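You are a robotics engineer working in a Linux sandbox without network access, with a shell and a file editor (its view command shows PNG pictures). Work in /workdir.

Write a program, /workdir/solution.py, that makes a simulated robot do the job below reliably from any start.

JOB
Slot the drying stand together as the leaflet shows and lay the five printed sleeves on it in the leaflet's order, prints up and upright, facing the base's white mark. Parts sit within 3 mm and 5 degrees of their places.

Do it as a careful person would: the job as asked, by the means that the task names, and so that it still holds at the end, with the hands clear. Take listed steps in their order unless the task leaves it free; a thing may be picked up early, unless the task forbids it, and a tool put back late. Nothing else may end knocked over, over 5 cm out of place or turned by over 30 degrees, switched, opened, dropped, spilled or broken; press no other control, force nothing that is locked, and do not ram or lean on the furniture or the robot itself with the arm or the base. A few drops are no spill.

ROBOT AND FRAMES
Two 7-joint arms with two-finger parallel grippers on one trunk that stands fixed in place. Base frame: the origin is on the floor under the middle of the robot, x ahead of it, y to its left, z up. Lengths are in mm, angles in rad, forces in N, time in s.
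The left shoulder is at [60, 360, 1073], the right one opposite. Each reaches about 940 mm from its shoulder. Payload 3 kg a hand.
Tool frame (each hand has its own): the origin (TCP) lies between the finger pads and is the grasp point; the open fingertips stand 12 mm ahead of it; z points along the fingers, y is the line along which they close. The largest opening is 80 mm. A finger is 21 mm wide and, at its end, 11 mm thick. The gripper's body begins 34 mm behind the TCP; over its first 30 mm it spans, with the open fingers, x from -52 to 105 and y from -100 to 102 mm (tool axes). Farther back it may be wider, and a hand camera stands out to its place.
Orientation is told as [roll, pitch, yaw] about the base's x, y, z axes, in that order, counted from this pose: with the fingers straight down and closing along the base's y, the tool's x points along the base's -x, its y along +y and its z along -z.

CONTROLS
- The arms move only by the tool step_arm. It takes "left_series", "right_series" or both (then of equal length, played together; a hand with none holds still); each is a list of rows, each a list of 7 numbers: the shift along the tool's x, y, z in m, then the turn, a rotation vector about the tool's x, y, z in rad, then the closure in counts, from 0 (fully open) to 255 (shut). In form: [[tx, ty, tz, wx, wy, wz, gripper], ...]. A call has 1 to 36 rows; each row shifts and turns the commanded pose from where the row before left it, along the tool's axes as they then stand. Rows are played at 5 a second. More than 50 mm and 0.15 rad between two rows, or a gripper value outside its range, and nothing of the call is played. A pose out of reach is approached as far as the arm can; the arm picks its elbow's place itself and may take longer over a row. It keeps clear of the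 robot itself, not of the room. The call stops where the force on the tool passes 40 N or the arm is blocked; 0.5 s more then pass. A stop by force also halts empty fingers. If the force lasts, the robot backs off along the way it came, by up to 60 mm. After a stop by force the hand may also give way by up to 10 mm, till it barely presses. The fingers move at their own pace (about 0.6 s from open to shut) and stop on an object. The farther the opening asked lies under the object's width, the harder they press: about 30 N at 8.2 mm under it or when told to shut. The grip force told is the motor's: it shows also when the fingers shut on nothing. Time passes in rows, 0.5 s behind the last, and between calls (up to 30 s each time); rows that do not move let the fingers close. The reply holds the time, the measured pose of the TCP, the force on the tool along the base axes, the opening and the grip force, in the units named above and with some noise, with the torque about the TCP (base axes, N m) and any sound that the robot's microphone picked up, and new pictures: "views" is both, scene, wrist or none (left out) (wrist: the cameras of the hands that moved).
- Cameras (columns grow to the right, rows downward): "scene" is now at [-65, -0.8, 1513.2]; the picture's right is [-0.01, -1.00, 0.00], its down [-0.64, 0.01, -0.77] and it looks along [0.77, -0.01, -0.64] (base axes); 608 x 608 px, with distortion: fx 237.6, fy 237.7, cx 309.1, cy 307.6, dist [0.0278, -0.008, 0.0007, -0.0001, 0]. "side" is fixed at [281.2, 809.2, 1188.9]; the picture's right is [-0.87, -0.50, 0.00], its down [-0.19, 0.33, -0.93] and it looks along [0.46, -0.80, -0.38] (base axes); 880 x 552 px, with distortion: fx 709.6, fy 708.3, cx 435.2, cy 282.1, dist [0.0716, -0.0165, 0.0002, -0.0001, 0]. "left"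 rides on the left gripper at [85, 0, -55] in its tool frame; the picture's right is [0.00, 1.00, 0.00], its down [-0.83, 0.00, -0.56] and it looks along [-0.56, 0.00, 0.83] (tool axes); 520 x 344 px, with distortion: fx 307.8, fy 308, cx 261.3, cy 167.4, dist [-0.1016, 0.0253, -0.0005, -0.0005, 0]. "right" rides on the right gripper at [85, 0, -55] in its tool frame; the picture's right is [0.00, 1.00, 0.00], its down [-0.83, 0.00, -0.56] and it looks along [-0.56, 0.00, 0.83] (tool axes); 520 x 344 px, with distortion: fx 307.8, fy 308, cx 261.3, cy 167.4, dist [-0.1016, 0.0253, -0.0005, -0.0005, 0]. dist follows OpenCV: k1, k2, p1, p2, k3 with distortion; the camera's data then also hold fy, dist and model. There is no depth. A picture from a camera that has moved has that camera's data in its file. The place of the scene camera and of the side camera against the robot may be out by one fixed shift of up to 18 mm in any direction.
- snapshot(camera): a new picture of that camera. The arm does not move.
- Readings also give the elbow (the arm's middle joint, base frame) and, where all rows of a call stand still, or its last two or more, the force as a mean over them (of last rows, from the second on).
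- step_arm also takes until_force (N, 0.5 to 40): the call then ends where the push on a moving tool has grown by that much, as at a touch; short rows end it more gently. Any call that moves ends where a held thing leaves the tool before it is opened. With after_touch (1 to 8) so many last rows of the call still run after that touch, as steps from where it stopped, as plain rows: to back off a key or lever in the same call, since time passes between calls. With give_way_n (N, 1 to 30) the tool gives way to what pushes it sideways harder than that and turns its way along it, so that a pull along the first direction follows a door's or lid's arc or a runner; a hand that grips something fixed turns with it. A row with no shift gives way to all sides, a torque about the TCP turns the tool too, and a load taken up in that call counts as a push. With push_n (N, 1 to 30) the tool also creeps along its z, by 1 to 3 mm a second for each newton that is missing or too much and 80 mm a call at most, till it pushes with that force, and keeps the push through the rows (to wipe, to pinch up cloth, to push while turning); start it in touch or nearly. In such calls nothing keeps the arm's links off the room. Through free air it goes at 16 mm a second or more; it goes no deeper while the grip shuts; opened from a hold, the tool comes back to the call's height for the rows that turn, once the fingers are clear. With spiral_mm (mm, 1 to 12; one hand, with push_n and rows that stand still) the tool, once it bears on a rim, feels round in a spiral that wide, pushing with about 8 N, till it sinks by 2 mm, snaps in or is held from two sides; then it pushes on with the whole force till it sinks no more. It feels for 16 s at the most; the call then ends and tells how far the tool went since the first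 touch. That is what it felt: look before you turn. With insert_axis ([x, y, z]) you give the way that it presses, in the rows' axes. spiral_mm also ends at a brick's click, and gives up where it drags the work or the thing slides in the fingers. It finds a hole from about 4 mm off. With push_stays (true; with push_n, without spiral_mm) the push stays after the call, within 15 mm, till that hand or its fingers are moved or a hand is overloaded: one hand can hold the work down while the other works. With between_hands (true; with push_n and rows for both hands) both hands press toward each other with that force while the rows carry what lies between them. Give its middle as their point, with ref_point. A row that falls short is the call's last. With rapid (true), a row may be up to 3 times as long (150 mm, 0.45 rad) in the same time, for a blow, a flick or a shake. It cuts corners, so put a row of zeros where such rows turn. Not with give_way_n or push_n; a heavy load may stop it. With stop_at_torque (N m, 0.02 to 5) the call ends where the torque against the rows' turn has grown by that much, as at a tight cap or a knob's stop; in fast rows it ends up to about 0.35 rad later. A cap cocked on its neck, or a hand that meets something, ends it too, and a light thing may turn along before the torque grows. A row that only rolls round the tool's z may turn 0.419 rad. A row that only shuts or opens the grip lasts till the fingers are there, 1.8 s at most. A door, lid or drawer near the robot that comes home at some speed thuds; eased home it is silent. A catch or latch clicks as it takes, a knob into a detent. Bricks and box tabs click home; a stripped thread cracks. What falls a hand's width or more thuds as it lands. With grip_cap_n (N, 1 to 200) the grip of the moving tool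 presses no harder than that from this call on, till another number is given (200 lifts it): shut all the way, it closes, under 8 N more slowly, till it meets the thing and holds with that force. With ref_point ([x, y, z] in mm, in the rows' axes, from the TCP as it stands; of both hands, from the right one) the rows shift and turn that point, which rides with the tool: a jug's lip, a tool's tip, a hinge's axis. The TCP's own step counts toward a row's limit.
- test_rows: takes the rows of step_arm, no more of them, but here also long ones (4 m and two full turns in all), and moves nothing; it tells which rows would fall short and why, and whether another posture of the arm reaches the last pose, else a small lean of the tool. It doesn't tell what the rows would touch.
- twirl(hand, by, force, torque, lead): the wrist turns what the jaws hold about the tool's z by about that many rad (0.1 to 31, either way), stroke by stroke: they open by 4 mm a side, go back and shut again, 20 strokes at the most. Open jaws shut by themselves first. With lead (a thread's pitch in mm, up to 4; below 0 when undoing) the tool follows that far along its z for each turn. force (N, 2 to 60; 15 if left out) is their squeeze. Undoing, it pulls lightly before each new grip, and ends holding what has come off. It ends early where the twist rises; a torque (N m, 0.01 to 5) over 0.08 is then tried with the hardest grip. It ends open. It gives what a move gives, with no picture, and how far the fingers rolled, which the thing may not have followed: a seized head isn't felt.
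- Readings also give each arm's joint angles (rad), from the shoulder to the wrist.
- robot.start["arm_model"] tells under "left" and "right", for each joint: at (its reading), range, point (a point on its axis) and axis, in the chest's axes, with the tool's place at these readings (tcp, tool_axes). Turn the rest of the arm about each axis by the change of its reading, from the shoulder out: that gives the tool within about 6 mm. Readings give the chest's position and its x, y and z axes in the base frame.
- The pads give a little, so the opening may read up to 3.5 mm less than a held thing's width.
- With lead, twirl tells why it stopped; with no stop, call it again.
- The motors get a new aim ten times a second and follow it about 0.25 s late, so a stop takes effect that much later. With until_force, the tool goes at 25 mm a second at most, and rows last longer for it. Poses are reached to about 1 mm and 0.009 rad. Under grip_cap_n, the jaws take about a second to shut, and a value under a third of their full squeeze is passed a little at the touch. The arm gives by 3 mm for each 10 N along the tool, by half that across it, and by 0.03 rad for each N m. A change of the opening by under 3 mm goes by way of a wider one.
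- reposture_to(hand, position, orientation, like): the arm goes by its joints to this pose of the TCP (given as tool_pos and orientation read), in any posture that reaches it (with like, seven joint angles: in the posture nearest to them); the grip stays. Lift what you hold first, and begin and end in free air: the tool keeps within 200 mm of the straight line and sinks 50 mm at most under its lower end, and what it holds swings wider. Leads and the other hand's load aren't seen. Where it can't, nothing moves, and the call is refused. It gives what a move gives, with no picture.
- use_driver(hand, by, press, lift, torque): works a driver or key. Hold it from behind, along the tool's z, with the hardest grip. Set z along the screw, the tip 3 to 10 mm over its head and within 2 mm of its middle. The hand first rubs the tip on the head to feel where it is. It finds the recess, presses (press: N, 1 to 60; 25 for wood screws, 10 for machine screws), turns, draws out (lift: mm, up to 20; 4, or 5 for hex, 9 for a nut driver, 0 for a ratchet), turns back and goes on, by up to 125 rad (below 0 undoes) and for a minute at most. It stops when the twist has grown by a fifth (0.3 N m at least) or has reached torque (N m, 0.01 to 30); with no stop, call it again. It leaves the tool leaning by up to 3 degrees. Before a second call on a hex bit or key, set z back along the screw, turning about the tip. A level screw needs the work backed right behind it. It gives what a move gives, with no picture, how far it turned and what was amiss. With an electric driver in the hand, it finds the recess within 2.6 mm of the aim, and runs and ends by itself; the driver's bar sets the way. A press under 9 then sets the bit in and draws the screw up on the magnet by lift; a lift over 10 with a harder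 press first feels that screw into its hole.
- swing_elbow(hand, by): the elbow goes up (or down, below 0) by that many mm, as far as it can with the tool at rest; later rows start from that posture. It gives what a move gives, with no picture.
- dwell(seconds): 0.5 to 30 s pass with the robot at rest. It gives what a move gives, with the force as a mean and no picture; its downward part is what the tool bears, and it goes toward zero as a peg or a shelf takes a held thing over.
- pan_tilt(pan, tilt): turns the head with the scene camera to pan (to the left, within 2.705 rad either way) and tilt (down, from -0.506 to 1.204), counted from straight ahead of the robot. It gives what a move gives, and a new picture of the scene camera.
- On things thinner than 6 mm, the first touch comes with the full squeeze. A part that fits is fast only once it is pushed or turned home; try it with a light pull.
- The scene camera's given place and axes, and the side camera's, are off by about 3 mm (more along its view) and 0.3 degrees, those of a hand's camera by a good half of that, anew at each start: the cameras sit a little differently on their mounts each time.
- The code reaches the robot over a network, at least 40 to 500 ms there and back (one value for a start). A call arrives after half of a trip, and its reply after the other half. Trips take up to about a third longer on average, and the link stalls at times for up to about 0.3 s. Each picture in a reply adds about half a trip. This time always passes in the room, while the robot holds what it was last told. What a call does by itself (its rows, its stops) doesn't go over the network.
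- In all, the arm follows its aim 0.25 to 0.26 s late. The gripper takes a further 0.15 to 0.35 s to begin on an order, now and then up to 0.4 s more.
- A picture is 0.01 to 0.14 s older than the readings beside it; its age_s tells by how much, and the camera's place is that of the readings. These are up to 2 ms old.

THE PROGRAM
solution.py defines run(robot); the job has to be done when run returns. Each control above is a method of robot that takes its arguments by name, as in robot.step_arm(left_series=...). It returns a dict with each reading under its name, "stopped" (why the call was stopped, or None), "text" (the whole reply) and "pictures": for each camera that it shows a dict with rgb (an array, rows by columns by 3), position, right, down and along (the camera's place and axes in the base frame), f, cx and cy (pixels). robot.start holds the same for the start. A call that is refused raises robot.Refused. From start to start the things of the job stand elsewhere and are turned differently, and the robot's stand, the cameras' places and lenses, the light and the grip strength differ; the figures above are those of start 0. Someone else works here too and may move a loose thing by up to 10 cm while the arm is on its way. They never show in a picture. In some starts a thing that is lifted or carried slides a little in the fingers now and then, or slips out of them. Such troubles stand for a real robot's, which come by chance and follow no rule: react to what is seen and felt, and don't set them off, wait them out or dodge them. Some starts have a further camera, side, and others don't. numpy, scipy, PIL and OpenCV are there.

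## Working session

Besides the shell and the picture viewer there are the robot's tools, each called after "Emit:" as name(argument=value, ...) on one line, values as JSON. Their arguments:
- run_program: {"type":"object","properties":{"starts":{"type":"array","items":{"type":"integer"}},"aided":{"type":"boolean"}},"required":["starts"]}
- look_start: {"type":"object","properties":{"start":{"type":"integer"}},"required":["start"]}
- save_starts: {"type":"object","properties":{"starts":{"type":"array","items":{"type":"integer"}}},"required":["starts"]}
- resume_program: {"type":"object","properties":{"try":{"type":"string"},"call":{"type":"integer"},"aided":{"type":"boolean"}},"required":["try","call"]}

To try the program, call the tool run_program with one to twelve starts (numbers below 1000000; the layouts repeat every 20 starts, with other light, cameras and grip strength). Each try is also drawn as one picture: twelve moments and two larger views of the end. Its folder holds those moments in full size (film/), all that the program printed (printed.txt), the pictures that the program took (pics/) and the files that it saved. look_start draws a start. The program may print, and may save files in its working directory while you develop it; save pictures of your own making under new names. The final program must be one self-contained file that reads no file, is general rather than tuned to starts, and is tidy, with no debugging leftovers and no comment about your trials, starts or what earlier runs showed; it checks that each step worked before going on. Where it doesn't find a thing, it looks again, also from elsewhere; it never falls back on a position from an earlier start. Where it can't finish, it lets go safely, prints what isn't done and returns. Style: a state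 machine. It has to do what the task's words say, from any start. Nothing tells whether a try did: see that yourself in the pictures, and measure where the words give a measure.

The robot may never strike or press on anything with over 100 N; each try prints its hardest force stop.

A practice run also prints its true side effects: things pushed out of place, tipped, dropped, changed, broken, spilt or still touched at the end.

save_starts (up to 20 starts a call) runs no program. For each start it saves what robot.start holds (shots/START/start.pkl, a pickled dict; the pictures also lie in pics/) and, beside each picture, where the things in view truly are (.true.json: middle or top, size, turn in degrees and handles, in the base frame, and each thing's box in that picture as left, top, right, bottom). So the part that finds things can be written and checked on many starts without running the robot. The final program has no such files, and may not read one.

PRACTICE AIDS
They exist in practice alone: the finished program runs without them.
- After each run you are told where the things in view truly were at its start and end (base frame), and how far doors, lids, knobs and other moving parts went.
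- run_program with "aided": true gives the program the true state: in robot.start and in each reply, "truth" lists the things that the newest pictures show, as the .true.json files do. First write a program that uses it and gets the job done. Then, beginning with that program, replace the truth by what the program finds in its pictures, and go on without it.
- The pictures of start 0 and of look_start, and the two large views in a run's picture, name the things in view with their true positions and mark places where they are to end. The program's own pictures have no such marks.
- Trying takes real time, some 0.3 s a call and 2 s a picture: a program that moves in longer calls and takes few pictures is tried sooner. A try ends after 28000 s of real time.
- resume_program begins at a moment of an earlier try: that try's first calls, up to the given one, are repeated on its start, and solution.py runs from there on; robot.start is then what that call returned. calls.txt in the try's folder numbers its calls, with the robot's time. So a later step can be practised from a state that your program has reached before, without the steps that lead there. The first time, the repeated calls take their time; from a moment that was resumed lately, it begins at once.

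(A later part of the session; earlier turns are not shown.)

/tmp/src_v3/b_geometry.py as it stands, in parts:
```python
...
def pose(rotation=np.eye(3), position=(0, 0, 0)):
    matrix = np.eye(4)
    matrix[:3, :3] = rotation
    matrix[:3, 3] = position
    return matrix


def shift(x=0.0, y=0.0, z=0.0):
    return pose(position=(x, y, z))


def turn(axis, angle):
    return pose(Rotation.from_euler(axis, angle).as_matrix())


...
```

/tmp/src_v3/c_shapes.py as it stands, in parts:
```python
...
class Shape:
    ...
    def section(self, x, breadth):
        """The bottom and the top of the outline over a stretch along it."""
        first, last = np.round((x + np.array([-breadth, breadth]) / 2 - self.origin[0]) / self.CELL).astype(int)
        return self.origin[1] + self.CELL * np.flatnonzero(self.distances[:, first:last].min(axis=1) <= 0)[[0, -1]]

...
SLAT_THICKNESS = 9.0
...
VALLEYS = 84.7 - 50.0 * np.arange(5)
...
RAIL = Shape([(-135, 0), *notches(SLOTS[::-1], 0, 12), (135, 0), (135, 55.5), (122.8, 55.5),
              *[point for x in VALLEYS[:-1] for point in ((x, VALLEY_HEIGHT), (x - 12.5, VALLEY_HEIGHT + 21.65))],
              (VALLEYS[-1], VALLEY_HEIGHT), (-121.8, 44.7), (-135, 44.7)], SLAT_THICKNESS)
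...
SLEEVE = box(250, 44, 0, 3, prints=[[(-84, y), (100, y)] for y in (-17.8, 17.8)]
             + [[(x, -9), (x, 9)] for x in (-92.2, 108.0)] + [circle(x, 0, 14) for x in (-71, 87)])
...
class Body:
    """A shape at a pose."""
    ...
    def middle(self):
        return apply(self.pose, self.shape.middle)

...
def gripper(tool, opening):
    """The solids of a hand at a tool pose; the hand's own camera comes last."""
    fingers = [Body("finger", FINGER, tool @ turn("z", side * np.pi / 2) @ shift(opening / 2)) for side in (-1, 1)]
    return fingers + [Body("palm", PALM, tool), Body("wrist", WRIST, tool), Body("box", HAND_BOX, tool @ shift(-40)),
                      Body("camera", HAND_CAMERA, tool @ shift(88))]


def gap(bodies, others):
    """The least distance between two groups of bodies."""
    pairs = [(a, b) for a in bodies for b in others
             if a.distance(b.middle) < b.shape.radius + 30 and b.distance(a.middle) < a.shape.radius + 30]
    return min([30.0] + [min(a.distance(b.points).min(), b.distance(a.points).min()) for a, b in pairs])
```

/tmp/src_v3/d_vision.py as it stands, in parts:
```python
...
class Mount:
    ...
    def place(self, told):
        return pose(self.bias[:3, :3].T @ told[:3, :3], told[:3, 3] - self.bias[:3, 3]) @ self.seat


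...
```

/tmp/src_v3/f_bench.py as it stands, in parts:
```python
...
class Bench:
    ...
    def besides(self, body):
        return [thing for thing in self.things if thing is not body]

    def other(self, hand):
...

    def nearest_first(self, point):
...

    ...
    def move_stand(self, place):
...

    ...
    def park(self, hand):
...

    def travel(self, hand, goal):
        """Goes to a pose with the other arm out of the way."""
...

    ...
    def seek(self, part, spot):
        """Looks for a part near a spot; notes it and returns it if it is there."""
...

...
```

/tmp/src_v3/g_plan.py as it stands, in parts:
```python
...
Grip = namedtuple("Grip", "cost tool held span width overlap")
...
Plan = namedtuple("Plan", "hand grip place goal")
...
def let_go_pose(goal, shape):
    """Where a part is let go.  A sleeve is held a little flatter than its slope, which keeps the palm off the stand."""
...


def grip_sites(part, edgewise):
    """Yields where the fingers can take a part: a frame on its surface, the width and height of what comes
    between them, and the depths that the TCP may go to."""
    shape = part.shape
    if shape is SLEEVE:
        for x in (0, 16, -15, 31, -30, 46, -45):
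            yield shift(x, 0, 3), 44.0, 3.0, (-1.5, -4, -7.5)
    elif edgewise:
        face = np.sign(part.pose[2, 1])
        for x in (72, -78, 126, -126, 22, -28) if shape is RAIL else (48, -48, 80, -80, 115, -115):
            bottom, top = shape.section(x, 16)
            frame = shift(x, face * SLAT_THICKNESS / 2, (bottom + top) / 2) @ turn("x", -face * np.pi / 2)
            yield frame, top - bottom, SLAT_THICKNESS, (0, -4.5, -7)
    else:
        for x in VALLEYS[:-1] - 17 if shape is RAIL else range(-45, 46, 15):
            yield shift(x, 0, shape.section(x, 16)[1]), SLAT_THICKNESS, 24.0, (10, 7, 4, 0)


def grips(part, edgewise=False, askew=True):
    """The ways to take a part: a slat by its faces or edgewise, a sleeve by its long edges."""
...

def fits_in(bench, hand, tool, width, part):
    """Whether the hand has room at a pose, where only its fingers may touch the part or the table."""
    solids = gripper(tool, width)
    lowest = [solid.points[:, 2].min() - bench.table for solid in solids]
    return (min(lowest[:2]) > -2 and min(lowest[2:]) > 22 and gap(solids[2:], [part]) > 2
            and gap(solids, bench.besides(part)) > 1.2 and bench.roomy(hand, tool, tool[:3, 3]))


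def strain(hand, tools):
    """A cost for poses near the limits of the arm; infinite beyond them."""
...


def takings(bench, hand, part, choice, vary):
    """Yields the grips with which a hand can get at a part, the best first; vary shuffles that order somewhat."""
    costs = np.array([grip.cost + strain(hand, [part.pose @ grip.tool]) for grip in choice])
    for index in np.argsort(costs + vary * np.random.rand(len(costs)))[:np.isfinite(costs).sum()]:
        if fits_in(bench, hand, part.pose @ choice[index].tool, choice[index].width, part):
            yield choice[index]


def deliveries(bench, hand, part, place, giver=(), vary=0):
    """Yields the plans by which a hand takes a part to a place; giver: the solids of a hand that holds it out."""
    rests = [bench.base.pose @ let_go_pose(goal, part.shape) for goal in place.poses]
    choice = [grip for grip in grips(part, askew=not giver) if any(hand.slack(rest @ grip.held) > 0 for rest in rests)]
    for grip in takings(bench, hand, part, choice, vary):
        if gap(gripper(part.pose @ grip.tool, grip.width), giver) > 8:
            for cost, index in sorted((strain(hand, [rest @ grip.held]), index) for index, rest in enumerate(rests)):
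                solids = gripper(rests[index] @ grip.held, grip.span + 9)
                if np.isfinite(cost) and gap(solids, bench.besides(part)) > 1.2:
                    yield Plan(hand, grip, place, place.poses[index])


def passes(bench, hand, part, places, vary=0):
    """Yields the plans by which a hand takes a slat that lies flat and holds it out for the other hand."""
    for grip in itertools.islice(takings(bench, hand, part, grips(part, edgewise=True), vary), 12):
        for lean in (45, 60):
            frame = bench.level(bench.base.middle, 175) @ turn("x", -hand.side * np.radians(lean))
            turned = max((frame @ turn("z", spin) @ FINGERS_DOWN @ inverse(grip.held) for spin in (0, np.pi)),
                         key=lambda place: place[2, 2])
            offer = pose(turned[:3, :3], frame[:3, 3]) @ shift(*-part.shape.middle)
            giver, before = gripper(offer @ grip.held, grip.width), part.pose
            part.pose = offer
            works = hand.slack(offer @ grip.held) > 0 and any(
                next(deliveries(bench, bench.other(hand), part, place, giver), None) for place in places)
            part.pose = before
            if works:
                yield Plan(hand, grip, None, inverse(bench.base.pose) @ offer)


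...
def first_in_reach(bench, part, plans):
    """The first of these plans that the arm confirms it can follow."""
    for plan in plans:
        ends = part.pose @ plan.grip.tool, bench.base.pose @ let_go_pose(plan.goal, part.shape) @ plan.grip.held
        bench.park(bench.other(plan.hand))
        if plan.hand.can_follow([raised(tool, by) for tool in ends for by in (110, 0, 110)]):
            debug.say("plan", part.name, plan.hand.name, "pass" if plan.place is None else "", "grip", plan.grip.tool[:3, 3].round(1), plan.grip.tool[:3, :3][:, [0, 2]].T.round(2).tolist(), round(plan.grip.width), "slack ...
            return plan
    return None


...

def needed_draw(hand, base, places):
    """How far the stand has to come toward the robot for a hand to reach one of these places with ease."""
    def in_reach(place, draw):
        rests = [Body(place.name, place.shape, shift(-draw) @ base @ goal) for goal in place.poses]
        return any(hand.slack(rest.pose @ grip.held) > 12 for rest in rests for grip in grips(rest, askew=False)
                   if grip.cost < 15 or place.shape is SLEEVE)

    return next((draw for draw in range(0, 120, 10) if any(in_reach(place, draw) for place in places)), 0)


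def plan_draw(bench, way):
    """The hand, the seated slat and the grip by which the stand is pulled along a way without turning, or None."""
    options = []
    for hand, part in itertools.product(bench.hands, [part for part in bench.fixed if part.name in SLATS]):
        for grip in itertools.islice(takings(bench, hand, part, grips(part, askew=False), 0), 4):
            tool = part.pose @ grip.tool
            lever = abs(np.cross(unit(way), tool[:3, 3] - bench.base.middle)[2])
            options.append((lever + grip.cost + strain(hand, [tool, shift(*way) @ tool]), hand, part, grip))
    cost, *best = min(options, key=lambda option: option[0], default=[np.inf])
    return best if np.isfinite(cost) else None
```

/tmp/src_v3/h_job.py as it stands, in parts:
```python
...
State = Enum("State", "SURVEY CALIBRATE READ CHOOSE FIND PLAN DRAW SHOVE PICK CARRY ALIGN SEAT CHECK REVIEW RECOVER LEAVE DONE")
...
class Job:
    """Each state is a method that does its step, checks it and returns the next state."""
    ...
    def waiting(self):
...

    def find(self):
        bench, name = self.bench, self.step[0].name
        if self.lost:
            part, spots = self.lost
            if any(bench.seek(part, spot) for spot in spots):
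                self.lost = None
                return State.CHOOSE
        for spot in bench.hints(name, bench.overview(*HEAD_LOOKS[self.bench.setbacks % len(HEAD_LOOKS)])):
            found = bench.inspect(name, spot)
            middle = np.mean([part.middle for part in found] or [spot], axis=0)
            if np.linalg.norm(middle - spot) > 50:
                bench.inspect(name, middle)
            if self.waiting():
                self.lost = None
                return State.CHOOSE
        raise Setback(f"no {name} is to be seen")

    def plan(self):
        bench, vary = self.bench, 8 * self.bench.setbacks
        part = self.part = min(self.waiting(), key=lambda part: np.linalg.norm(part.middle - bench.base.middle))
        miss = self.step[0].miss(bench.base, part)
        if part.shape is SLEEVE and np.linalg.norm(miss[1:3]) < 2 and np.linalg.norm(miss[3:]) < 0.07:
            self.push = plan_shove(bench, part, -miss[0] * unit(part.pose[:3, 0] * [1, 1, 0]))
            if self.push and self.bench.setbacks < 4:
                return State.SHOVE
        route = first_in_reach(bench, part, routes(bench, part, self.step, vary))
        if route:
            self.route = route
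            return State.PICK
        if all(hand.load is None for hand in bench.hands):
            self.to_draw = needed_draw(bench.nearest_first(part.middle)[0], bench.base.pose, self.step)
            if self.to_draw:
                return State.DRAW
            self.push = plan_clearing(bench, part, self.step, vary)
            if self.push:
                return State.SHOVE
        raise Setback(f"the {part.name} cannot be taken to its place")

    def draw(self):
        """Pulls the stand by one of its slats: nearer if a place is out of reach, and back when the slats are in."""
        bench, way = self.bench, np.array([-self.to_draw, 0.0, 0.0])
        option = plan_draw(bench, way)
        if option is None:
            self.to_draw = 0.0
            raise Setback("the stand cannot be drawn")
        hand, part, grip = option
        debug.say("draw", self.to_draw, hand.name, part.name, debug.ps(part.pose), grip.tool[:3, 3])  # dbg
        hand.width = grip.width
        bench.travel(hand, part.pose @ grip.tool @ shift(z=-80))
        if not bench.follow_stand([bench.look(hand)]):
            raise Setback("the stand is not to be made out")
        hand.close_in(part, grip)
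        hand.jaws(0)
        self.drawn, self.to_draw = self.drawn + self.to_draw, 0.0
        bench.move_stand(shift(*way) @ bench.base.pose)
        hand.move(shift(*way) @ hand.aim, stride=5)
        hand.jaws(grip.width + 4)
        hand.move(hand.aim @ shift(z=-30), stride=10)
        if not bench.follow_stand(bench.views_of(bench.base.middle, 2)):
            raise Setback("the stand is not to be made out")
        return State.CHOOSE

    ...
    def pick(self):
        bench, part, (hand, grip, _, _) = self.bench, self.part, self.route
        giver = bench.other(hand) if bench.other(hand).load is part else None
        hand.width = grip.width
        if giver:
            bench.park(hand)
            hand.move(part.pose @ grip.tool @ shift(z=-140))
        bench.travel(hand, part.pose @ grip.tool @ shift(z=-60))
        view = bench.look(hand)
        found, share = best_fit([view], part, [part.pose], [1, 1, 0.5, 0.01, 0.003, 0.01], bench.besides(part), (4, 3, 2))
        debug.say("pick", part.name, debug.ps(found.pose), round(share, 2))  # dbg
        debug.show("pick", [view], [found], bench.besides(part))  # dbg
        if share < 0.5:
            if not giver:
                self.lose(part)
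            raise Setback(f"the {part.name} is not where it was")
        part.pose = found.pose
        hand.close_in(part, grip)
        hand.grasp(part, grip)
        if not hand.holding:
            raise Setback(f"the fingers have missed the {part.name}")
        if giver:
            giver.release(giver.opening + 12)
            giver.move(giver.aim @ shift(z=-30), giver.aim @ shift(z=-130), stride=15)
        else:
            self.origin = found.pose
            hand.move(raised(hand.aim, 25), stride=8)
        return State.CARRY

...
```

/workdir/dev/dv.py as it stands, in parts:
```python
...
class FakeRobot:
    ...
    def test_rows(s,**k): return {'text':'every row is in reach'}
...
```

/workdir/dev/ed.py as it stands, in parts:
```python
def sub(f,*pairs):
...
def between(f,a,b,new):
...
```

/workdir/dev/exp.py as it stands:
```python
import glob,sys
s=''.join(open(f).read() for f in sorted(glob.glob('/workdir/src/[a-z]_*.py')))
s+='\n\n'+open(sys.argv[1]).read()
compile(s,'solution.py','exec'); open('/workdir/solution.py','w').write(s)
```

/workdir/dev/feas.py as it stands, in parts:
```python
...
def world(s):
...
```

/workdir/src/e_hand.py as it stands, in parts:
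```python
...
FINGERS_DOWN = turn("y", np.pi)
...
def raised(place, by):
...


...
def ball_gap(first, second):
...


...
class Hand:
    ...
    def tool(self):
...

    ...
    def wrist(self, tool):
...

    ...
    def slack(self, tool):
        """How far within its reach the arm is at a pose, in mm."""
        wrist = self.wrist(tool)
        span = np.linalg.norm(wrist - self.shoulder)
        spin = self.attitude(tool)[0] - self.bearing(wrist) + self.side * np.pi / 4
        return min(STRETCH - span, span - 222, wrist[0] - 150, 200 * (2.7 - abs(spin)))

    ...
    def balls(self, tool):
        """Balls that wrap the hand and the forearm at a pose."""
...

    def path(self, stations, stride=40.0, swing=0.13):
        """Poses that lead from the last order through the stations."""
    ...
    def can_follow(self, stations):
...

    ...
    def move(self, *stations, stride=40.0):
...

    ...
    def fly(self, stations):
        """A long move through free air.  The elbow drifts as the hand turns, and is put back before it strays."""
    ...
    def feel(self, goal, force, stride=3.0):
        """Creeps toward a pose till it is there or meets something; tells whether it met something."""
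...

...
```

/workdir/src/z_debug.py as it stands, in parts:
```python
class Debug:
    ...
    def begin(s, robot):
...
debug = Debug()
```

```bash
cd /workdir; grep -n "" runs/015_start23/log.txt | sed -n '/call=23[0-9]/,/call=330/p' | grep -v "best_fit" | cut -c1-210 | head -110; ls runs/015_start23/*offer* | head -3
```

```text
427:CHOOSE guard call=237 t=414.8 wall=546
428:PLAN guard call=237 t=414.8 wall=546
429:     #238 left n=9 to [ 320.  380. 1080.] err [ 3.1 -0.3  2.7] [ 0.    0.23 -0.17] F[0.4 0.7 0.2] open 80.1 g0.1    
430:SHOVE guard call=239 t=445.8 wall=577
431:   shove right guard [ 0.3 30.  -0. ] (599.9,71.3,824.6|-141.4,180.0)
432:     #240 right n=16 to [599.9  71.3 849.6] err [-2.9  1.5  1.4] [ 0.16 -0.02  0.05] F[0.3 0.3 0.8] open 0.0 g15.9    
433:     #241 right n=13 to [599.9  71.3 812.6] err [ 0.   0.8 11.4] [ 0.16 -0.02  0.05] F[-0.4  0.8  0.3] open 0.0 g16.1 {'until_force': 3} stopped in row 10 (right hand): the force on the tool changed by as m
434:     NEW 242 side guard [600.0, 86.0, 807.0] -1.0 90
435:     #242 right n=5 to [600.2 102.1 824. ] err [ 0.1 -0.3 -0.2] [-0.16  0.02 -0.  ] F[-0.1 -1.9  6.4] open 0.0 g16.9 {'push_n': 4, 'insert_axis': [0.001999998666667055, -0.001999994666670932, 0.999996000005
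436:     #243 right n=3 to [600.3 101.8 853.8] err [-1.  -0.1 -2.8] [-0.  0.  0.] F[0.3 0.  0.2] open 0.0 g16.4    
437:FIND guard call=243 t=455.3 wall=588
438:     #244 right n=17 to [ 320. -380. 1080.] err [ 0.8 -0.5  2.5] [ 0.12 -0.23  0.29] F[-0.1 -0.1  0.8] open 0.0 g15.5    
439:     #245 left n=10 to [ 527.3   65.7 1013.2] err [ 0.2 -1.1 -4.1] [-0.12 -0.01 -0.36] F[ 0.3  0.6 -1.3] open 80.1 g0.0    
440:     #246 left n=1 to [ 527.5   64.6 1009.1] err [-1.2 -0.1  0.8] [-0.    0.    0.57] F[-0.2 -1.   0.1] open 80.1 g0.0    
441:     #247 left n=11 to [ 590.2  106.1 1066.1] err [-1.2  1.4  3.6] [0.01 0.03 0.49] F[ 0.1 -0.2 -0.9] open 80.1 g0.0    
442:     #248 left n=1 to [ 589.   107.5 1069.7] err [0.1 0.5 0.1] [-0.09  0.04  0.05] F[-0.6 -0.5 -0.4] open 80.1 g0.0    
443:     #249 left n=6 to [474.3 161.5 972.1] err [-1.1 -0.4  0.5] [ 0.11 -0.03 -0.18] F[ 0.5 -0.4 -0.5] open 80.1 g0.0    
444:     #250 left n=1 to [473.2 161.1 972.6] err [ 0.2 -0.2  0.3] [0.05 0.1  0.  ] F[0.5 0.4 0.1] open 80.1 g0.0    
445:     #251 left n=5 to [506.2 231.7 993.3] err [1.4 0.4 2.2] [-0.09  0.07 -0.28] F[-0.6 -0.2 -0.3] open 80.1 g0.1    
446:     #252 left n=1 to [507.6 232.1 995.5] err [ 0.  -0.  -0.1] [ 0.11 -0.06  0.25] F[-0.4  0.2 -0.5] open 80.1 g0.0    
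448:   stand (598.7,-50.1,766.9|-90.7,0.0) 0.73
450:   sought guard (600.2,113.7,807.3|-0.4,89.8) 0.9
451:   truth sought side guard [600.0, 86.0, 807.0] -1.0 90 mine [600.   85.7 807.4] (600.2,113.7,807.3|-0.4,89.8)
452:CHOOSE guard call=252 t=472.8 wall=623
453:PLAN guard call=252 t=472.8 wall=623
454:   plan guard left pass grip [48.   4.5 28. ] [[-0.99, 0.12, 0.0], [-0.12, -0.99, -0.0]] 65 slack [122, 153]
455:PICK guard call=253 t=472.8 wall=634
456:     #254 left n=13 to [655.3  85.6 871.5] err [-1.  -1.6  0.3] [ 0.21 -0.29  0.38] F[-0.6 -0.9  0.2] open 65.1 g0.1    
457:     #255 left n=1 to [654.3  84.  871.8] err [-0.1  0.1 -0.4] [-0.11  0.    0.01] F[ 1.  -0.3  0.1] open 65.1 g0.1    
459:   pick guard (599.8,113.7,807.1|-0.4,89.9) 0.9
460:     #256 left n=3 to [649.5  85.4 827.6] err [-0.2  2.5 -1.1] [-0.04  0.09 -0.04] F[ 0.2 -0.2  1.3] open 65.1 g0.1    
461:     #257 left n=1 to [649.5  85.4 827.6] err [ 0.6  0.4 -0.3] [-0.04  0.09 -0.04] F[-0.5  0.6  0.3] open 65.1 g0.1    
462:     #258 left n=6 to [647.6  85.3 811.7] err [ 1.8  0.6 -0.4] [-0.04  0.09 -0.04] F[ 0.1  0.3 -0.9] open 65.1 g0.1 {'until_force': 5}   
463:     #259 left n=3 to [648.1  85.5 811.6] err [ 1.2  0.5 -0.4] [ 0.09  0.07 -0.04] F[0.3 0.2 0.4] open 55.9 g18.0    
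464:     NEW 260 side guard [599.0, 86.0, 832.0] 0.0 90
465:     #260 left n=4 to [648.1  85.5 836.6] err [ 1.1  0.4 -1.2] [ 0.09  0.07 -0.04] F[-0.7 -0.2 -0.3] open 55.9 g18.6    
466:CARRY guard call=260 t=502.5 wall=645
467:     NEW 261 side guard [598.0, -50.0, 941.0] 5.0 45
468:     #261 left n=9 to [647.5 -43.1 949. ] err [ 0.1 -0.  -0.9] [ 0.08 -0.11  0.  ] F[-0.5  0.8 -0.3] open 55.9 g18.5    
469:     swing [ 311.7  343.  1280.6] [291.7, 307.6, 1296.7] [ 272.  260. 1300.] [0.20 -0.28 -0.00|-0.11 0.04 0.12] 506.3
470:     #263 right n=9 to [ 494.3 -110.4 1083.6] err [ 1.5 -1.3 -3.7] [-0.3   0.31 -0.25] F[-0.4 -0.3  0.2] open 79.5 g0.1    
471:ALIGN guard call=263 t=509.2 wall=653
472:     #264 right n=1 to [ 495.8 -111.7 1079.9] err [ 0.2 -0.3  0.2] [ 0.06 -0.1   0.  ] F[-0.2 -0.2 -0.6] open 79.5 g0.1    
473:     #265 left n=1 to [647.4 -43.3 948.3] err [-0.   0.2 -0.4] [0.   0.06 0.  ] F[-0.1  0.5 -1.3] open 55.9 g18.3    
476:   held guard moved [-0.26 0.17 0.38|0.18 0.08 0.12] 0.85 [[0.86, 261.13], [0.96, 53.2]]
477:   truth held side guard [598.0, -50.0, 941.0] 5.0 45 mine [598.3 -50.3 941. ] (598.4,-30.4,921.3|5.0,45.4)
478:PLAN guard call=265 t=510.9 wall=658
479:   test_rows right hand would fall short: row 3, 4, 5, 6, 7, 8, 9, 10, 11, 12, 13, 14, 15 (row 3: the arm would meet the other arm; short by 5.0 mm and 0.122 rad; no clear posture reaches the last pose from
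480:   test_rows right hand would fall short: row 3, 4, 5, 6, 7, 8, 9, 10, 11 (row 3: the arm would meet the other arm; short by 5.0 mm and 0.122 rad; no clear posture reaches the last pose from here)
481:   test_rows right hand would fall short: row 4, 5, 6, 7, 8, 9, 10, 11, 12, 13, 14, 15 (row 4: the arm would meet the other arm; short by 21.0 mm and 0.593 rad; no clear posture reaches the last pose from h
482:   test_rows right hand would fall short: row 4, 5, 6, 7, 8, 9, 10, 11 (row 4: the arm would meet the other arm; short by 21.0 mm and 0.593 rad; no clear posture reaches the last pose from here)
483:   test_rows right hand would fall short: row 2, 3, 4, 5, 6, 7, 8 (row 2: the arm would meet the other arm; short by 36.0 mm and 0.349 rad; no clear posture reaches the last pose from here)
484:   test_rows right hand would fall short: row 2, 3, 4, 5, 6, 7, 8, 9, 10, 11 (row 2: the arm would meet the other arm; short by 36.0 mm and 0.349 rad; no clear posture reaches the last pose from here)
485:   test_rows right hand would fall short: row 2, 3, 4, 5, 6, 7, 8 (row 2: the arm would meet the other arm; short by 35.0 mm and 0.332 rad; no clear posture reaches the last pose from here)
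486:   test_rows right hand would fall short: row 2, 3, 4, 5, 6, 7, 8, 9, 10, 11 (row 2: the arm would meet the other arm; short by 35.0 mm and 0.332 rad; no clear posture reaches the last pose from here)
487:   SETBACK the guard cannot be taken to its place
488:RECOVER guard call=273 t=510.9 wall=684
489:     #274 right n=3 to [ 495.8 -111.7 1079.9] err [ 0.2 -0.3  0.2] [ 0.06 -0.1   0.  ] F[0.6 0.2 0. ] open 79.5 g0.0    
490:     #275 right n=4 to [ 483.7 -118.5 1112. ] err [0.3 0.9 0.7] [ 0.06 -0.1  -0.  ] F[0.3 0.3 0.6] open 79.5 g0.0    
491:     NEW 276 side guard [598.0, -49.0, 970.0] 5.0 45
492:     #276 left n=3 to [647.4 -43.3 978.3] err [-0.1  1.5 -1.7] [ 0.    0.06 -0.  ] F[ 0.6  0.4 -1.3] open 55.9 g17.9    
493:     #277 right n=8 to [ 320. -380. 1080.] err [ 0.8 -4.1 -1.4] [ 0.4  -0.34  0.  ] F[-0.5 -0.1 -0.3] open 79.5 g0.1    
494:CARRY guard call=277 t=520.8 wall=693
495:     #278 left n=1 to [647.7 -42.9 948.7] err [-0.4  1.6 -1. ] [-0.2   0.22  0.09] F[ 0.4 -0.3 -0.3] open 55.9 g18.2    
496:     #280 right n=11 to [ 501.7 -224.6 1082.3] err [-1.2  3.6 -0.1] [-0.46  0.39  0.21] F[-0.7 -0.3 -0.4] open 79.5 g0.1    
497:     #281 right n=4 to [ 567.5 -166.6 1083.6] err [ 0.7  0.7 -2.2] [ 0.09 -0.03  0.11] F[0.3 0.9 0.4] open 79.5 g0.0    
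498:ALIGN guard call=281 t=526.4 wall=701
499:     #282 right n=1 to [ 568.2 -165.9 1081.4] err [-0.2  0.5 -0.8] [ 0.06 -0.01 -0.23] F[ 0.  -1.2 -0.2] open 79.5 g0.1    
500:     #283 left n=1 to [647.5 -42.1 948.2] err [-0.3  1.1 -0.3] [-0.11  0.06  0.11] F[-0.1  0.  -0.3] open 55.9 g18.3    
503:   held guard moved [-0.07 -0.23 0.00|-0.20 0.19 0.09] 0.83 [[0.85, 190.68], [0.96, 53.2]]
504:   truth held side guard [598.0, -48.0, 941.0] 5.0 45 mine [598.2 -48.4 941.2] (598.0,-28.8,921.3|5.3,44.6)
505:PLAN guard call=283 t=528.1 wall=708
506:   test_rows right hand would fall short: row 3, 5, 6, 7, 8, 9 (row 3: the arm would meet the other arm; short by 26.0 mm and 0.332 rad; no clear posture reaches the last pose from here)
507:   test_rows right hand would fall short: row 3, 5, 6, 7, 8, 9, 10, 11, 12 (row 3: the arm would meet the other arm; short by 26.0 mm and 0.332 rad; no clear posture reaches the last pose from here)
508:   test_rows right hand would fall short: row 3, 4, 5, 6, 7, 8, 9 (row 3: the arm would meet the other arm; short by 33.0 mm and 0.401 rad; no clear posture reaches the last pose from here)
509:   test_rows right hand would fall short: row 3, 4, 5, 6, 7, 8, 9, 10, 11, 12 (row 3: the arm would meet the other arm; short by 33.0 mm and 0.401 rad; no clear posture reaches the last pose from here)
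510:   test_rows right hand would fall short: row 3, 4, 5, 6, 7, 8, 9, 10, 11, 12, 13, 14 (row 3: the arm would meet the other arm; short by 7.0 mm and 0.14 rad; no clear posture reaches the last pose from here
511:   test_rows right hand would fall short: row 3, 4, 5, 6, 7, 8, 9, 10 (row 3: the arm would meet the other arm; short by 7.0 mm and 0.14 rad; no clear posture reaches the last pose from here)
512:   test_rows right hand would fall short: row 3, 4, 5, 6, 7, 8, 9 (row 3: the arm would meet the other arm; short by 31.0 mm and 0.401 rad; no clear posture reaches the last pose from here)
513:   test_rows right hand would fall short: row 3, 4, 5, 6, 7, 8, 9, 10, 11, 12 (row 3: the arm would meet the other arm; short by 31.0 mm and 0.401 rad; no clear posture reaches the last pose from here)
514:   SETBACK the guard cannot be taken to its place
515:RECOVER guard call=291 t=528.1 wall=730
516:     #292 right n=3 to [ 568.2 -165.9 1081.4] err [-0.2  0.4 -0.8] [ 0.06 -0.01 -0.23] F[ 0.1 -0.3 -0.4] open 79.5 g0.1    
517:     #293 right n=4 to [ 564.6 -179.6 1113.4] err [-1.2  0.5  0.8] [ 0.06 -0.01 -0.34] F[ 0.1 -0.3 -0.3] open 79.5 g0.2    
518:     #294 left n=3 to [647.5 -42.1 978.2] err [0.6 1.4 0.7] [-0.11  0.06 -0.01] F[-0.6  0.  -1. ] open 55.9 g18.0    
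519:     #295 right n=11 to [ 385.  -326.5 1089. ] err [-2.4  0.8  1.3] [ 0.12 -0.01  0.15] F[ 0.1  0.  -0.1] open 79.5 g0.1    
520:     #296 right n=4 to [ 320. -380. 1080.] err [ 1.1 -1.5 -0.3] [-0.11  0.   -0.4 ] F[ 0.1  0.  -0.2] open 79.5 g0.1    
521:CARRY guard call=296 t=540.3 wall=740
522:     #297 left n=1 to [647.7 -43.  948.8] err [-1.  -0.8  1.2] [-0.43 -0.07  0.22] F[-0.4  0.2 -0.6] open 55.9 g18.0    
523:     #299 right n=11 to [ 483.4 -165.3 1110.1] err [ 1.4 -0.8  1.7] [-0.01  0.01  0.38] F[ 0.4 -0.6 -0.3] open 79.5 g0.1    
524:ALIGN guard call=299 t=544.4 wall=746
525:     #300 right n=1 to [ 484.8 -166.1 1111.8] err [-0.1 -0.   0. ] [ 0.04 -0.04 -0.06] F[ 0.4 -0.8 -1.2] open 79.5 g0.0    
526:     #301 left n=1 to [647.2 -43.4 949.4] err [-0.7 -0.4  0.4] [-0.1   0.08  0.11] F[-0.1 -0.4 -0.8] open 55.9 g17.9    
529:   held guard moved [0.14 0.26 -0.12|0.08 -0.04 -0.01] 0.81 [[0.82, 149.58], [0.96, 53.2]]
530:   truth held side guard [597.0, -51.0, 943.0] 5.0 45 mine [597.6 -50.9 943.1] (597.5,-31.2,923.2|5.2,44.8)
531:PLAN guard call=301 t=546.1 wall=751
532:   test_rows right hand would fall short: row 2, 3, 4, 5, 6, 7, 8 (row 2: the arm would meet the other arm; short by 34.0 mm and 0.227 rad; no clear posture reaches the last pose from here)
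533:   test_rows right hand would fall short: row 2, 3, 4, 5, 6, 7, 8, 9, 10, 11 (row 2: the arm would meet the other arm; short by 34.0 mm and 0.227 rad; no clear posture reaches the last pose from here)
534:   test_rows right hand would fall short: row 4, 5, 6, 7, 8, 9, 10, 11, 12, 13, 14 (row 4: the arm would meet the other arm; short by 28.0 mm and 0.436 rad; no clear posture reaches the last pose from here)
535:   test_rows right hand would fall short: row 4, 5, 6, 7, 8, 9, 10, 11 (row 4: the arm would meet the other arm; short by 28.0 mm and 0.436 rad; no clear posture reaches the last pose from here)
536:   test_rows right hand would fall short: row 2, 3, 4, 5, 6, 7, 8 (row 2: the arm would meet the other arm; short by 32.0 mm and 0.227 rad; no clear posture reaches the last pose from here)
537:   test_rows right hand would fall short: row 2, 3, 4, 5, 6, 7, 8, 9, 10, 11 (row 2: the arm would meet the other arm; short by 32.0 mm and 0.227 rad; no clear posture reaches the last pose from here)
538:   test_rows right hand would fall short: row 4, 5, 6, 7, 8, 9, 10, 11, 12, 13, 14, 15 (row 4: the arm would meet the other arm; short by 25.0 mm and 0.401 rad; no clear posture reaches the last pose from h
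539:   test_rows right hand would fall short: row 4, 5, 6, 7, 8, 9, 10, 11 (row 4: the arm would meet the other arm; short by 25.0 mm and 0.401 rad; no clear posture reaches the last pose from here)
540:   SETBACK the guard cannot be taken to its place
541:RECOVER guard call=309 t=546.1 wall=771
542:     #310 right n=3 to [ 484.8 -166.1 1111.8] err [-0.1 -0.   0. ] [ 0.04 -0.04 -0.06] F[-0.9 -0.4  0. ] open 79.5 g0.1    
543:     #311 right n=4 to [ 474.9 -176.1 1143.8] err [-1.6  1.9 -1.9] [ 0.04 -0.04 -0.06] F[-0.2  0.2 -0.2] open 79.5 g0.2    
544:     NEW 312 side guard [599.0, -51.0, 972.0] 5.0 45
545:     #312 left n=3 to [647.2 -43.4 979.4] err [ 1.  -1.  -0.2] [-0.1   0.19  0.05] F[ 0.4 -0.1 -0.9] open 55.9 g18.3    
runs/015_start23/d0265_offer.jpg
runs/015_start23/d0283_offer.jpg
runs/015_start23/d0301_offer.jpg
```

```bash
cd /workdir; cat > dev/x2.py <<'E'
def run(robot):
    debug.begin(robot); job=Job(robot); debug.job=job; debug.now=None; b=job.bench
    debug.say=lambda *a:None
    out=open('probe.txt','w',buffering=1)
    L,R=b.hands
    b.park(L); b.park(R)
    for gflip in (0,np.pi):
        frame=shift(600,0,950)@turn('x',-np.radians(45))
        G=frame@turn('z',gflip)@FINGERS_DOWN
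        print('giver flip',gflip,L.slack(G),file=out)
        L.width=56
        try: b.travel(L,G)
        except Setback as e: print(e,file=out); continue
        R.width=15
        for rflip in (0,np.pi):
            for tilt in (0,14):
                line=''
                for dx in (-160,-140,-125,-110,-95,-80,80,95,110,125,140,160):
                    T=frame@shift(dx,0,-4.5)@turn('x',np.pi/2)@shift(z=18)@turn('y',np.sign(dx)*np.radians(tilt))@turn('z',rflip)@FINGERS_DOWN
                    rows=R.rows(R.path([T@shift(z=-200),T],100,0.4))
                    t=robot.test_rows(right_series=rows)['text']
                    ok='ok' if 'every row' in t else 'ARM' if 'other arm' in t else 'no'
                    line+=f" {dx}:{ok}({gap(gripper(T,15),gripper(L.tool,56)):.0f},{ball_gap(R.balls(T),L.balls(L.tool)):.0f})"
                    if ok=='no': last=t
                print(round(rflip),tilt,round(R.slack(T)),line,file=out)
        b.park(L)
    print(last,file=out)
E
python3 dev/exp.py dev/x2.py
```

```text
(no output)
```

Emit:
run_program(starts=[23], aided=true)

```text
start 23: the program ran to its end; ended at 42 s after 106 calls; force stops 0; side effects: none; picture: runs/017_start23/film.png
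truly, at the start (base frame, mm): stand base middle [598.0, -50.0, 753.0], turned -91.0 degrees; cross bearer middle [621.0, 224.0, 772.0], turned 0.0 degrees; cross bearer middle [621.0, 188.0, 772.0], turned 0.0 degrees; cross bearer middle [620.0, 152.0, 772.0], turned 0.0 degrees; toothed rail middle [621.0, 296.0, 776.0], turned 0.0 degrees; side guard middle [621.0, 368.0, 776.0], turned 0.0 degrees; toothed rail middle [621.0, 260.0, 776.0], turned 0.0 degrees; side guard middle [621.0, 332.0, 776.0], turned 0.0 degrees; orange printed sleeve middle [682.0, -378.0, 759.0], turned -87.0 degrees; green printed sleeve middle [478.0, -390.0, 759.0], turned -87.0 degrees; purple printed sleeve middle [750.0, -375.0, 759.0], turned -87.0 degrees; red printed sleeve middle [614.0, -382.0, 759.0], turned -87.0 degrees; blue printed sleeve middle [546.0, -386.0, 759.0], turned -87.0 degrees; sleeve board middle [614.0, -382.0, 749.0], turned -87.0 degrees; slat board middle [621.0, 260.0, 749.0], turned -90.0 degrees; leaflet middle [928.0, -23.0, 873.0], turned -92.0 degrees
truly, at the end (base frame, mm): stand base middle [598.0, -50.0, 753.0], turned -91.0 degrees; cross bearer middle [621.0, 224.0, 772.0], turned 0.0 degrees; cross bearer middle [621.0, 188.0, 772.0], turned 0.0 degrees; cross bearer middle [620.0, 152.0, 772.0], turned 0.0 degrees; toothed rail middle [621.0, 296.0, 776.0], turned 0.0 degrees; side guard middle [621.0, 368.0, 776.0], turned 0.0 degrees; toothed rail middle [621.0, 260.0, 776.0], turned 0.0 degrees; side guard middle [621.0, 332.0, 776.0], turned 0.0 degrees; orange printed sleeve middle [682.0, -378.0, 759.0], turned -87.0 degrees; green printed sleeve middle [478.0, -390.0, 759.0], turned -87.0 degrees; purple printed sleeve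 middle [750.0, -375.0, 759.0], turned -87.0 degrees; red printed sleeve middle [614.0, -382.0, 759.0], turned -87.0 degrees; blue printed sleeve middle [546.0, -386.0, 759.0], turned -87.0 degrees; sleeve board middle [614.0, -382.0, 749.0], turned -87.0 degrees
```

```bash
cd /workdir; cat runs/017_start23/probe.txt | cut -c1-400
```

```text
giver flip 0 212.03937293473865
0 0 67  -160:ok(30,24) -140:ok(30,8) -125:ok(25,-2) -110:ok(23,-10) -95:ok(19,-14) -80:ok(7,-16) 80:ok(10,-12) 95:ok(10,-9) 110:ok(10,-4) 125:ok(14,4) 140:ok(26,11) 160:ok(30,25)
0 14 18  -160:ok(30,26) -140:ok(30,10) -125:ok(26,-1) -110:ok(23,-9) -95:ok(22,-14) -80:ok(16,-14) 80:ok(19,0) 95:ok(23,4) 110:ok(23,10) 125:ok(26,18) 140:ok(30,27) 160:no(30,42)
3 0 67  -160:ok(30,22) -140:ok(24,8) -125:ok(12,-2) -110:ok(10,-10) -95:ok(10,-14) -80:ok(7,-16) 80:ok(10,-12) 95:ok(23,2) 110:ok(30,17) 125:ok(30,32) 140:ok(30,47) 160:ok(30,66)
3 14 18  -160:ok(30,26) -140:ok(30,10) -125:ok(24,-1) -110:ok(23,-9) -95:ok(22,-14) -80:ok(16,-14) 80:ok(19,4) 95:ok(30,16) 110:ok(30,29) 125:ok(30,42) 140:ok(30,56) 160:no(30,75)
giver flip 3.141592653589793 149.62269352675247
0 0 67  -160:ok(30,65) -140:ok(30,48) -125:ok(30,33) -110:ok(30,18) -95:ok(24,4) -80:ok(11,-11) 80:ok(9,-15) 95:ok(14,-12) 110:ok(14,-8) 125:ok(15,-1) 140:ok(20,7) 160:ok(30,20)
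0 14 18  -160:ok(30,75) -140:ok(30,56) -125:ok(30,43) -110:ok(30,29) -95:ok(30,16) -80:ok(20,5) 80:ok(17,-12) 95:ok(19,-12) 110:ok(19,-7) 125:ok(20,1) 140:ok(29,11) 160:no(30,27)
3 0 67  -160:ok(30,23) -140:ok(23,10) -125:ok(17,2) -110:ok(14,-4) -95:ok(14,-8) -80:ok(11,-11) 80:ok(9,-15) 95:ok(20,-12) 110:ok(23,-8) 125:ok(25,-1) 140:ok(30,9) 160:ok(30,25)
3 14 18  -160:ok(30,41) -140:ok(30,27) -125:ok(22,17) -110:ok(19,9) -95:ok(19,3) -80:ok(19,-0) 80:ok(17,-12) 95:ok(22,-12) 110:ok(24,-7) 125:ok(26,1) 140:ok(30,11) 160:no(30,27)
right hand would fall short: row 11 (row 11: the arm is stretched; short by 9.0 mm and 0.052 rad; another posture of the arm reaches the last pose)
```

```bash
cd /workdir; python3 - <<'E'
import sys; sys.path.insert(0,'dev')
from ed import *
sub('g_plan.py','else range(-45, 46, 15):','else range(-75, 76, 15):',
'''        if gap(gripper(part.pose @ grip.tool, grip.width), giver) > 8:''','''        if gap(gripper(part.pose @ grip.tool, grip.width), giver) > 12:''',
'''            giver, before = gripper(offer @ grip.held, grip.width), part.pose
''','''            giver, before = gripper(offer @ grip.held, grip.width + 8), part.pose
''',
'''        bench.park(bench.other(plan.hand))
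        if plan.hand.can_follow([raised(tool, by) for tool in ends for by in (110, 0, 110)]):
''','''        stations = [raised(tool, by) for tool in ends for by in (110, 0, 110)]
        if bench.other(plan.hand).load is part:
            bench.park(plan.hand)
            stations = [ends[0] @ shift(z=-140), ends[0]]
        bench.park(bench.other(plan.hand))
        if plan.hand.can_follow(stations):
''')
between('g_plan.py','def needed_draw(','def plan_draw(','''def needed_draw(hand, base, places, slack):
    """How far the stand has to come toward the robot for a hand to reach one of these places with some slack."""
    rests = [Body(place.name, place.shape, base @ goal) for place in places for goal in place.poses]
    options = sorted(((rest.pose @ grip.held, rest) for rest in rests for grip in grips(rest, askew=False)),
                     key=lambda option: -hand.slack(option[0]))
    best = next(tool for tool, rest in options if gap(gripper(tool, 0)[2:], [rest]) > 2)
    return next((draw for draw in range(0, 120, 4) if hand.slack(shift(-draw) @ best) > slack), 0)


''')
sub('h_job.py','''        if giver:
            bench.park(hand)
            hand.move(part.pose @ grip.tool @ shift(z=-140))
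''','''        if giver:
            hand.fly([part.pose @ grip.tool @ shift(z=-140)])
''',
'''bench.base.pose, self.step)
            if self.to_draw''','''bench.base.pose, self.step, 10 + vary / 2)
            if self.to_draw''',
'''        self.drawn, self.to_draw = self.drawn + self.to_draw, 0.0
        bench.move_stand(shift(*way) @ bench.base.pose)
        hand.move(shift(*way) @ hand.aim, stride=5)
''','''        start, self.to_draw = hand.tool, 0.0
        hand.feel(shift(*way) @ hand.aim, 25, stride=5)
        self.drawn += start[0, 3] - hand.tool[0, 3]
        bench.move_stand(shift(hand.tool[0, 3] - start[0, 3]) @ bench.base.pose)
''',
'''            if any(bench.seek(part, spot) for spot in spots):
                self.lost = None
                return State.CHOOSE
''','''            for spot in spots:
                self.part = bench.seek(part, spot)
                if self.part:
                    self.lost = None
                    return State.CHOOSE
''',
'''        part = self.part = min(self.waiting(), key=lambda part: np.linalg.norm(part.middle - bench.base.middle))
''','''        if self.part not in self.waiting():
            self.part = min(self.waiting(), key=lambda part: np.linalg.norm(part.middle - bench.base.middle))
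        part = self.part
''')
E
python3 dev/feas.py 0 18 | cut -c1-600
```

```text
0 45s l-30/0/0:6 l0/0/0:27 l0/0/0:63 l18/-0/0:100 draw4 right bearer [730.  -9. 793.] shove rail [-30.  -0.  -0.] l68/-14/0:7 l0/0/0:151 draw64 left bearer [726.  -9. 793.] l-30/21/0:1 draw-68.0 right bearer [662.  -9. 793.] r16/-0/0:8 r16/-0/0:34 shove orange [-70.   4.   0.] shove purple [-70.   4.   0.] r16/-0/0:58 r16/-0/0:78 r16/-0/0:96
18 10s l0/0/0:107 l0/0/0:196 l0/0/0:206 l18/0/0:177 l18/0/0:148 l0/0/0:126 l0/0/0:237 r0/0/0:146 r0/0/0:108 r0/0/0:69 r0/0/0:28 r-15/7/0:9
```

```bash
cd /workdir; cat > /tmp/d0.py <<'E'
import sys; sys.path.insert(0,'dev')
from feas import *
job,b=world(0)
for h in b.hands:
  for place in (job.places[4],job.places[6]):
    rests=[Body(place.name,place.shape,b.base.pose@g) for g in place.poses]
    o=sorted(((h.slack(r.pose@g.held),i,g.held[0,3],np.degrees(np.arcsin(g.held[0,2])),g.overlap,g.held[0,0],r,g) for i,r in enumerate(rests) for g in grips(r,askew=False)),key=lambda x:-x[0])
    print(h.name,place.name,rests[0].middle.round())
    n=0
    for x in o:
        gp=gap(gripper(x[6].pose@x[7].held,0)[2:],[x[6]])
        if gp>2:
            print('   ',np.round(x[:6],1),round(gp,1),h.wrist(x[6].pose@x[7].held).round()); n+=1
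            if n>3: break
print([(p.name,p.middle.round()) for p in b.loose])
E
python3 /tmp/d0.py
```

```text
left rail [800. -14. 803.]
    [  8.4   0.   67.7 -21.   12.   -0.9] 12.0 [ 725.  149. 1017.]
    [  8.4   0.   67.7 -21.   12.    0.9] 22.7 [ 725.  149. 1017.]
    [  8.1   0.   67.7 -21.   16.   -0.9] 8.0 [ 725.  149. 1013.]
    [  8.1   0.   67.7 -21.   16.    0.9] 19.4 [ 725.  149. 1013.]
left guard [863. -18. 803.]
    [-51.2   0.   75.  -21.   12.   -0.9] 15.5 [ 788.  151. 1019.]
    [-51.2   0.   75.  -21.   12.    0.9] 23.0 [ 788.  151. 1019.]
    [-51.2   1.  -75.   21.   12.   -0.9] 23.0 [ 788.  151. 1019.]
    [-51.2   1.  -75.   21.   12.    0.9] 15.5 [ 788.  151. 1019.]
right rail [800. -14. 803.]
    [ 39.5   0.  -82.3  21.   12.   -0.9] 30.0 [ 703. -187. 1014.]
    [ 39.1   0.  -82.3  21.   16.   -0.9] 29.4 [ 703. -187. 1011.]
    [ 38.9   0.  -82.3  21.   19.   -0.9] 26.8 [ 703. -187. 1008.]
    [ 38.6   0.  -82.3  21.   22.   -0.9] 23.8 [ 703. -186. 1005.]
right guard [863. -18. 803.]
    [-22.3   0.  -75.   21.   12.   -0.9] 23.0 [ 766. -183. 1016.]
    [-22.3   0.  -75.   21.   12.    0.9] 15.5 [ 766. -183. 1016.]
    [-22.3   1.   75.  -21.   12.   -0.9] 15.5 [ 766. -183. 1016.]
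    [-22.3   1.   75.  -21.   12.    0.9] 23.0 [ 766. -183. 1016.]
[('bearer', array([762., 274., 772.])), ('bearer', array([762., 238., 772.])), ('bearer', array([762., 202., 772.])), ('rail', array([762., 346., 776.])), ('guard', array([762., 418., 776.])), ('rail', array([762., 310., 776.])), ('guard', array([762., 382., 776.])), ('orange', array([ 842., -330.,  760.])), ('green', array([ 639., -318.,  760.])), ('purple', array([ 910., -333.,  760.])), ('red', array([ 775., -326.,  760.])), ('blue', array([ 707., -322.,  760.]))]
```

```bash
cd /workdir; python3 - <<'E'
import sys; sys.path.insert(0,'dev')
from ed import *
between('g_plan.py','def grip_sites(','def fits_in(','''def grip_sites(shape, face):
    """Yields where the fingers can take a shape, from above or from a face: a frame on its surface, the width and
    height of what comes between them, and the depths that the TCP may go to."""
    if shape is SLEEVE:
        for x in (0, 16, -15, 31, -30, 46, -45):
            yield shift(x, 0, 3), 44.0, 3.0, (-1.5, -4, -7.5)
    elif face:
        for x in (72, -78, 126, -126, 22, -28) if shape is RAIL else (48, -48, 80, -80, 115, -115):
            bottom, top = shape.section(x, 16)
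            frame = shift(x, face * SLAT_THICKNESS / 2, (bottom + top) / 2) @ turn("x", -face * np.pi / 2)
            yield frame, top - bottom, SLAT_THICKNESS, (0, -4.5, -7)
    else:
        for x in VALLEYS[:-1] - 17 if shape is RAIL else range(-75, 76, 15):
            yield shift(x, 0, shape.section(x, 16)[1]), SLAT_THICKNESS, 24.0, (10, 7, 4, 0)


@functools.lru_cache(None)
def rolled_grips(shape, face, roll):
    """The grips on a shape with the hand rolled about its length by so many degrees."""
    found, sine, cosine = [], np.sin(np.radians(abs(roll))), np.cos(np.radians(roll))
    for site, span, height, depths in grip_sites(shape, face):
        rights_it = span < height
        for depth, tilt, flip in itertools.product(depths, range(-35, 36, 7), (0, np.pi)):
            overlap = 12 + depth - (0 if rights_it else span / 2 * sine)
            stance = turn("y", np.radians(tilt)) @ turn("z", flip) @ FINGERS_DOWN
            tool = site @ shift(z=-depth) @ turn("x", np.radians(roll)) @ stance
            # A sleeve is best taken with a ring of its print under the hand's camera.
            off_centre = abs(site[0, 3] - (16 if shape is SLEEVE and tool[0, 0] > 0 else 0))
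            if overlap > 3 and (rights_it or max(abs(roll), abs(tilt) - 5) <= 16):
                found.append(Grip(0.4 * off_centre + abs(tilt) + (1.5 if rights_it else 3) * abs(roll) - 2 * depth, tool,
                                  site @ shift(z=-depth) @ stance if rights_it else tool, span,
                                  span * cosine + height * sine + (6 if rights_it else 9), overlap))
    return found


def grips(part, edgewise=False, askew=True):
    """The ways to take a part from above: a slat by its faces or edgewise, a sleeve by its long edges."""
    face = np.sign(part.pose[2, 1]) * edgewise
    upright = np.degrees(np.arctan2(*(part.pose @ turn("x", -face * np.pi / 2))[2, 1:3] * [-1, 1]))
    rolls = np.unique(4 * np.round(np.clip([0, -8, 8, upright / 2, upright], -40, 40) / 4)) if askew else [0]
    return [grip for roll in rolls for grip in rolled_grips(part.shape, face, roll)
            if part.pose[2, :3] @ grip.tool[:3, 2] < -0.45]


''')
between('g_plan.py','def takings(','def passes(','''def takings(bench, hand, part, choice, vary, useful=lambda grip: True):
    """Yields the grips with which a hand can get at a part, the best first; vary shuffles that order somewhat."""
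    ranked = sorted(((grip.cost + vary * np.random.rand(), grip) for grip in choice), key=lambda entry: entry[0])
    for first in range(0, len(ranked), 60):
        batch = [(cost + strain(hand, [part.pose @ grip.tool]), grip) for cost, grip in ranked[first:first + 60]
                 if hand.slack(part.pose @ grip.tool) > 0 and useful(grip)]
        for cost, grip in sorted(batch, key=lambda entry: entry[0]):
            if np.isfinite(cost) and fits_in(bench, hand, part.pose @ grip.tool, grip.width, part):
                yield grip


def deliveries(bench, hand, part, place, giver=(), vary=0):
    """Yields the plans by which a hand takes a part to a place; giver: the solids of a hand that holds it out."""
    def useful(grip):
        return any(hand.slack(rest @ grip.held) > 0 for rest in rests)

    rests = [bench.base.pose @ let_go_pose(goal, part.shape) for goal in place.poses]
    for grip in takings(bench, hand, part, grips(part, askew=not giver), vary, useful):
        if gap(gripper(part.pose @ grip.tool, grip.width), giver) > 12:
            for cost, index in sorted((strain(hand, [rest @ grip.held]), index) for index, rest in enumerate(rests)):
                solids = gripper(rests[index] @ grip.held, grip.span + 9)
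                if np.isfinite(cost) and gap(solids, bench.besides(part)) > 1.2:
                    yield Plan(hand, grip, place, place.poses[index])


''')
between('g_plan.py','def needed_draw(','def plan_draw(','''def needed_draw(bench, part, places, slack):
    """How far the stand has to come toward the robot for a part to reach one of these places with some slack."""
    hand = bench.nearest_first(part.middle)[0]
    options = [(bench.base.pose @ goal @ grip.held, grip) for grip in grips(part, askew=False)
               if hand.slack(part.pose @ grip.tool) > 0 for place in places for goal in place.poses]
    for tool, grip in sorted(options, key=lambda option: -hand.slack(option[0]))[:80]:
        if fits_in(bench, hand, part.pose @ grip.tool, grip.width, part):
            return next((draw for draw in range(0, 120, 4) if hand.slack(shift(-draw) @ tool) > slack), 0)
    return 0


''')
sub('h_job.py','needed_draw(bench.nearest_first(part.middle)[0], bench.base.pose, self.step, 10 + vary / 2)','needed_draw(bench, part, self.step, 8 + vary / 2)')
sub('e_hand.py','''        wrist = self.wrist(tool)
        span = np.linalg.norm(wrist - self.shoulder)
        spin =''','''        wrist = self.wrist(tool)
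        span = np.linalg.norm(wrist - self.shoulder)
        spin =''')
E
python3 dev/feas.py 0 18 1 2 3 | cut -c1-600
```

```text
0 24s l-30/0/0:6 l0/0/0:27 l0/0/0:63 l18/-0/0:100 shove rail [-30.  -0.  -0.] l68/-14/0:3 l0/0/0:147 draw56 right bearer [730.  -9. 793.] l-75/21/0:1 draw-56.0 right bearer [674.  -9. 793.] r16/-0/0:8 r16/-0/0:34 shove orange [-70.   4.   0.] shove purple [-70.   4.   0.] r16/-0/0:58 r16/-0/0:78 r16/-0/0:96
18 1s l0/0/0:107 l0/0/0:196 l0/0/0:206 l18/0/0:177 l18/0/0:148 l0/0/0:126 l0/0/0:237 r0/0/0:146 r0/0/0:108 r0/0/0:69 r0/0/0:28 r-15/7/0:9
1 1s l0/0/0:197 l0/0/0:208 l0/0/0:135 l18/0/0:223 l18/0/0:180 l0/0/0:191 l0/0/0:136 r16/-0/0:216 r16/-0/0:230 r16/-0/0:185 r0/21/0:144 r16/-0/0:97
2 1s l0/0/0:191 l0/0/0:207 l0/0/0:124 l18/0/0:230 l18/0/0:189 l0/0/0:205 l0/0/0:152 r16/-0/0:140 r16/-0/0:175 r16/-0/0:208 r16/-0/0:184 r16/-0/0:140
3 1s l0/0/0:33 l0/0/0:115 l0/0/0:192 l18/0/0:61 l18/0/0:141 l0/0/0:32 l0/0/0:187 r16/-0/0:151 r16/-0/0:195 r16/-0/0:237 r16/-0/0:209 r16/-0/0:169
```

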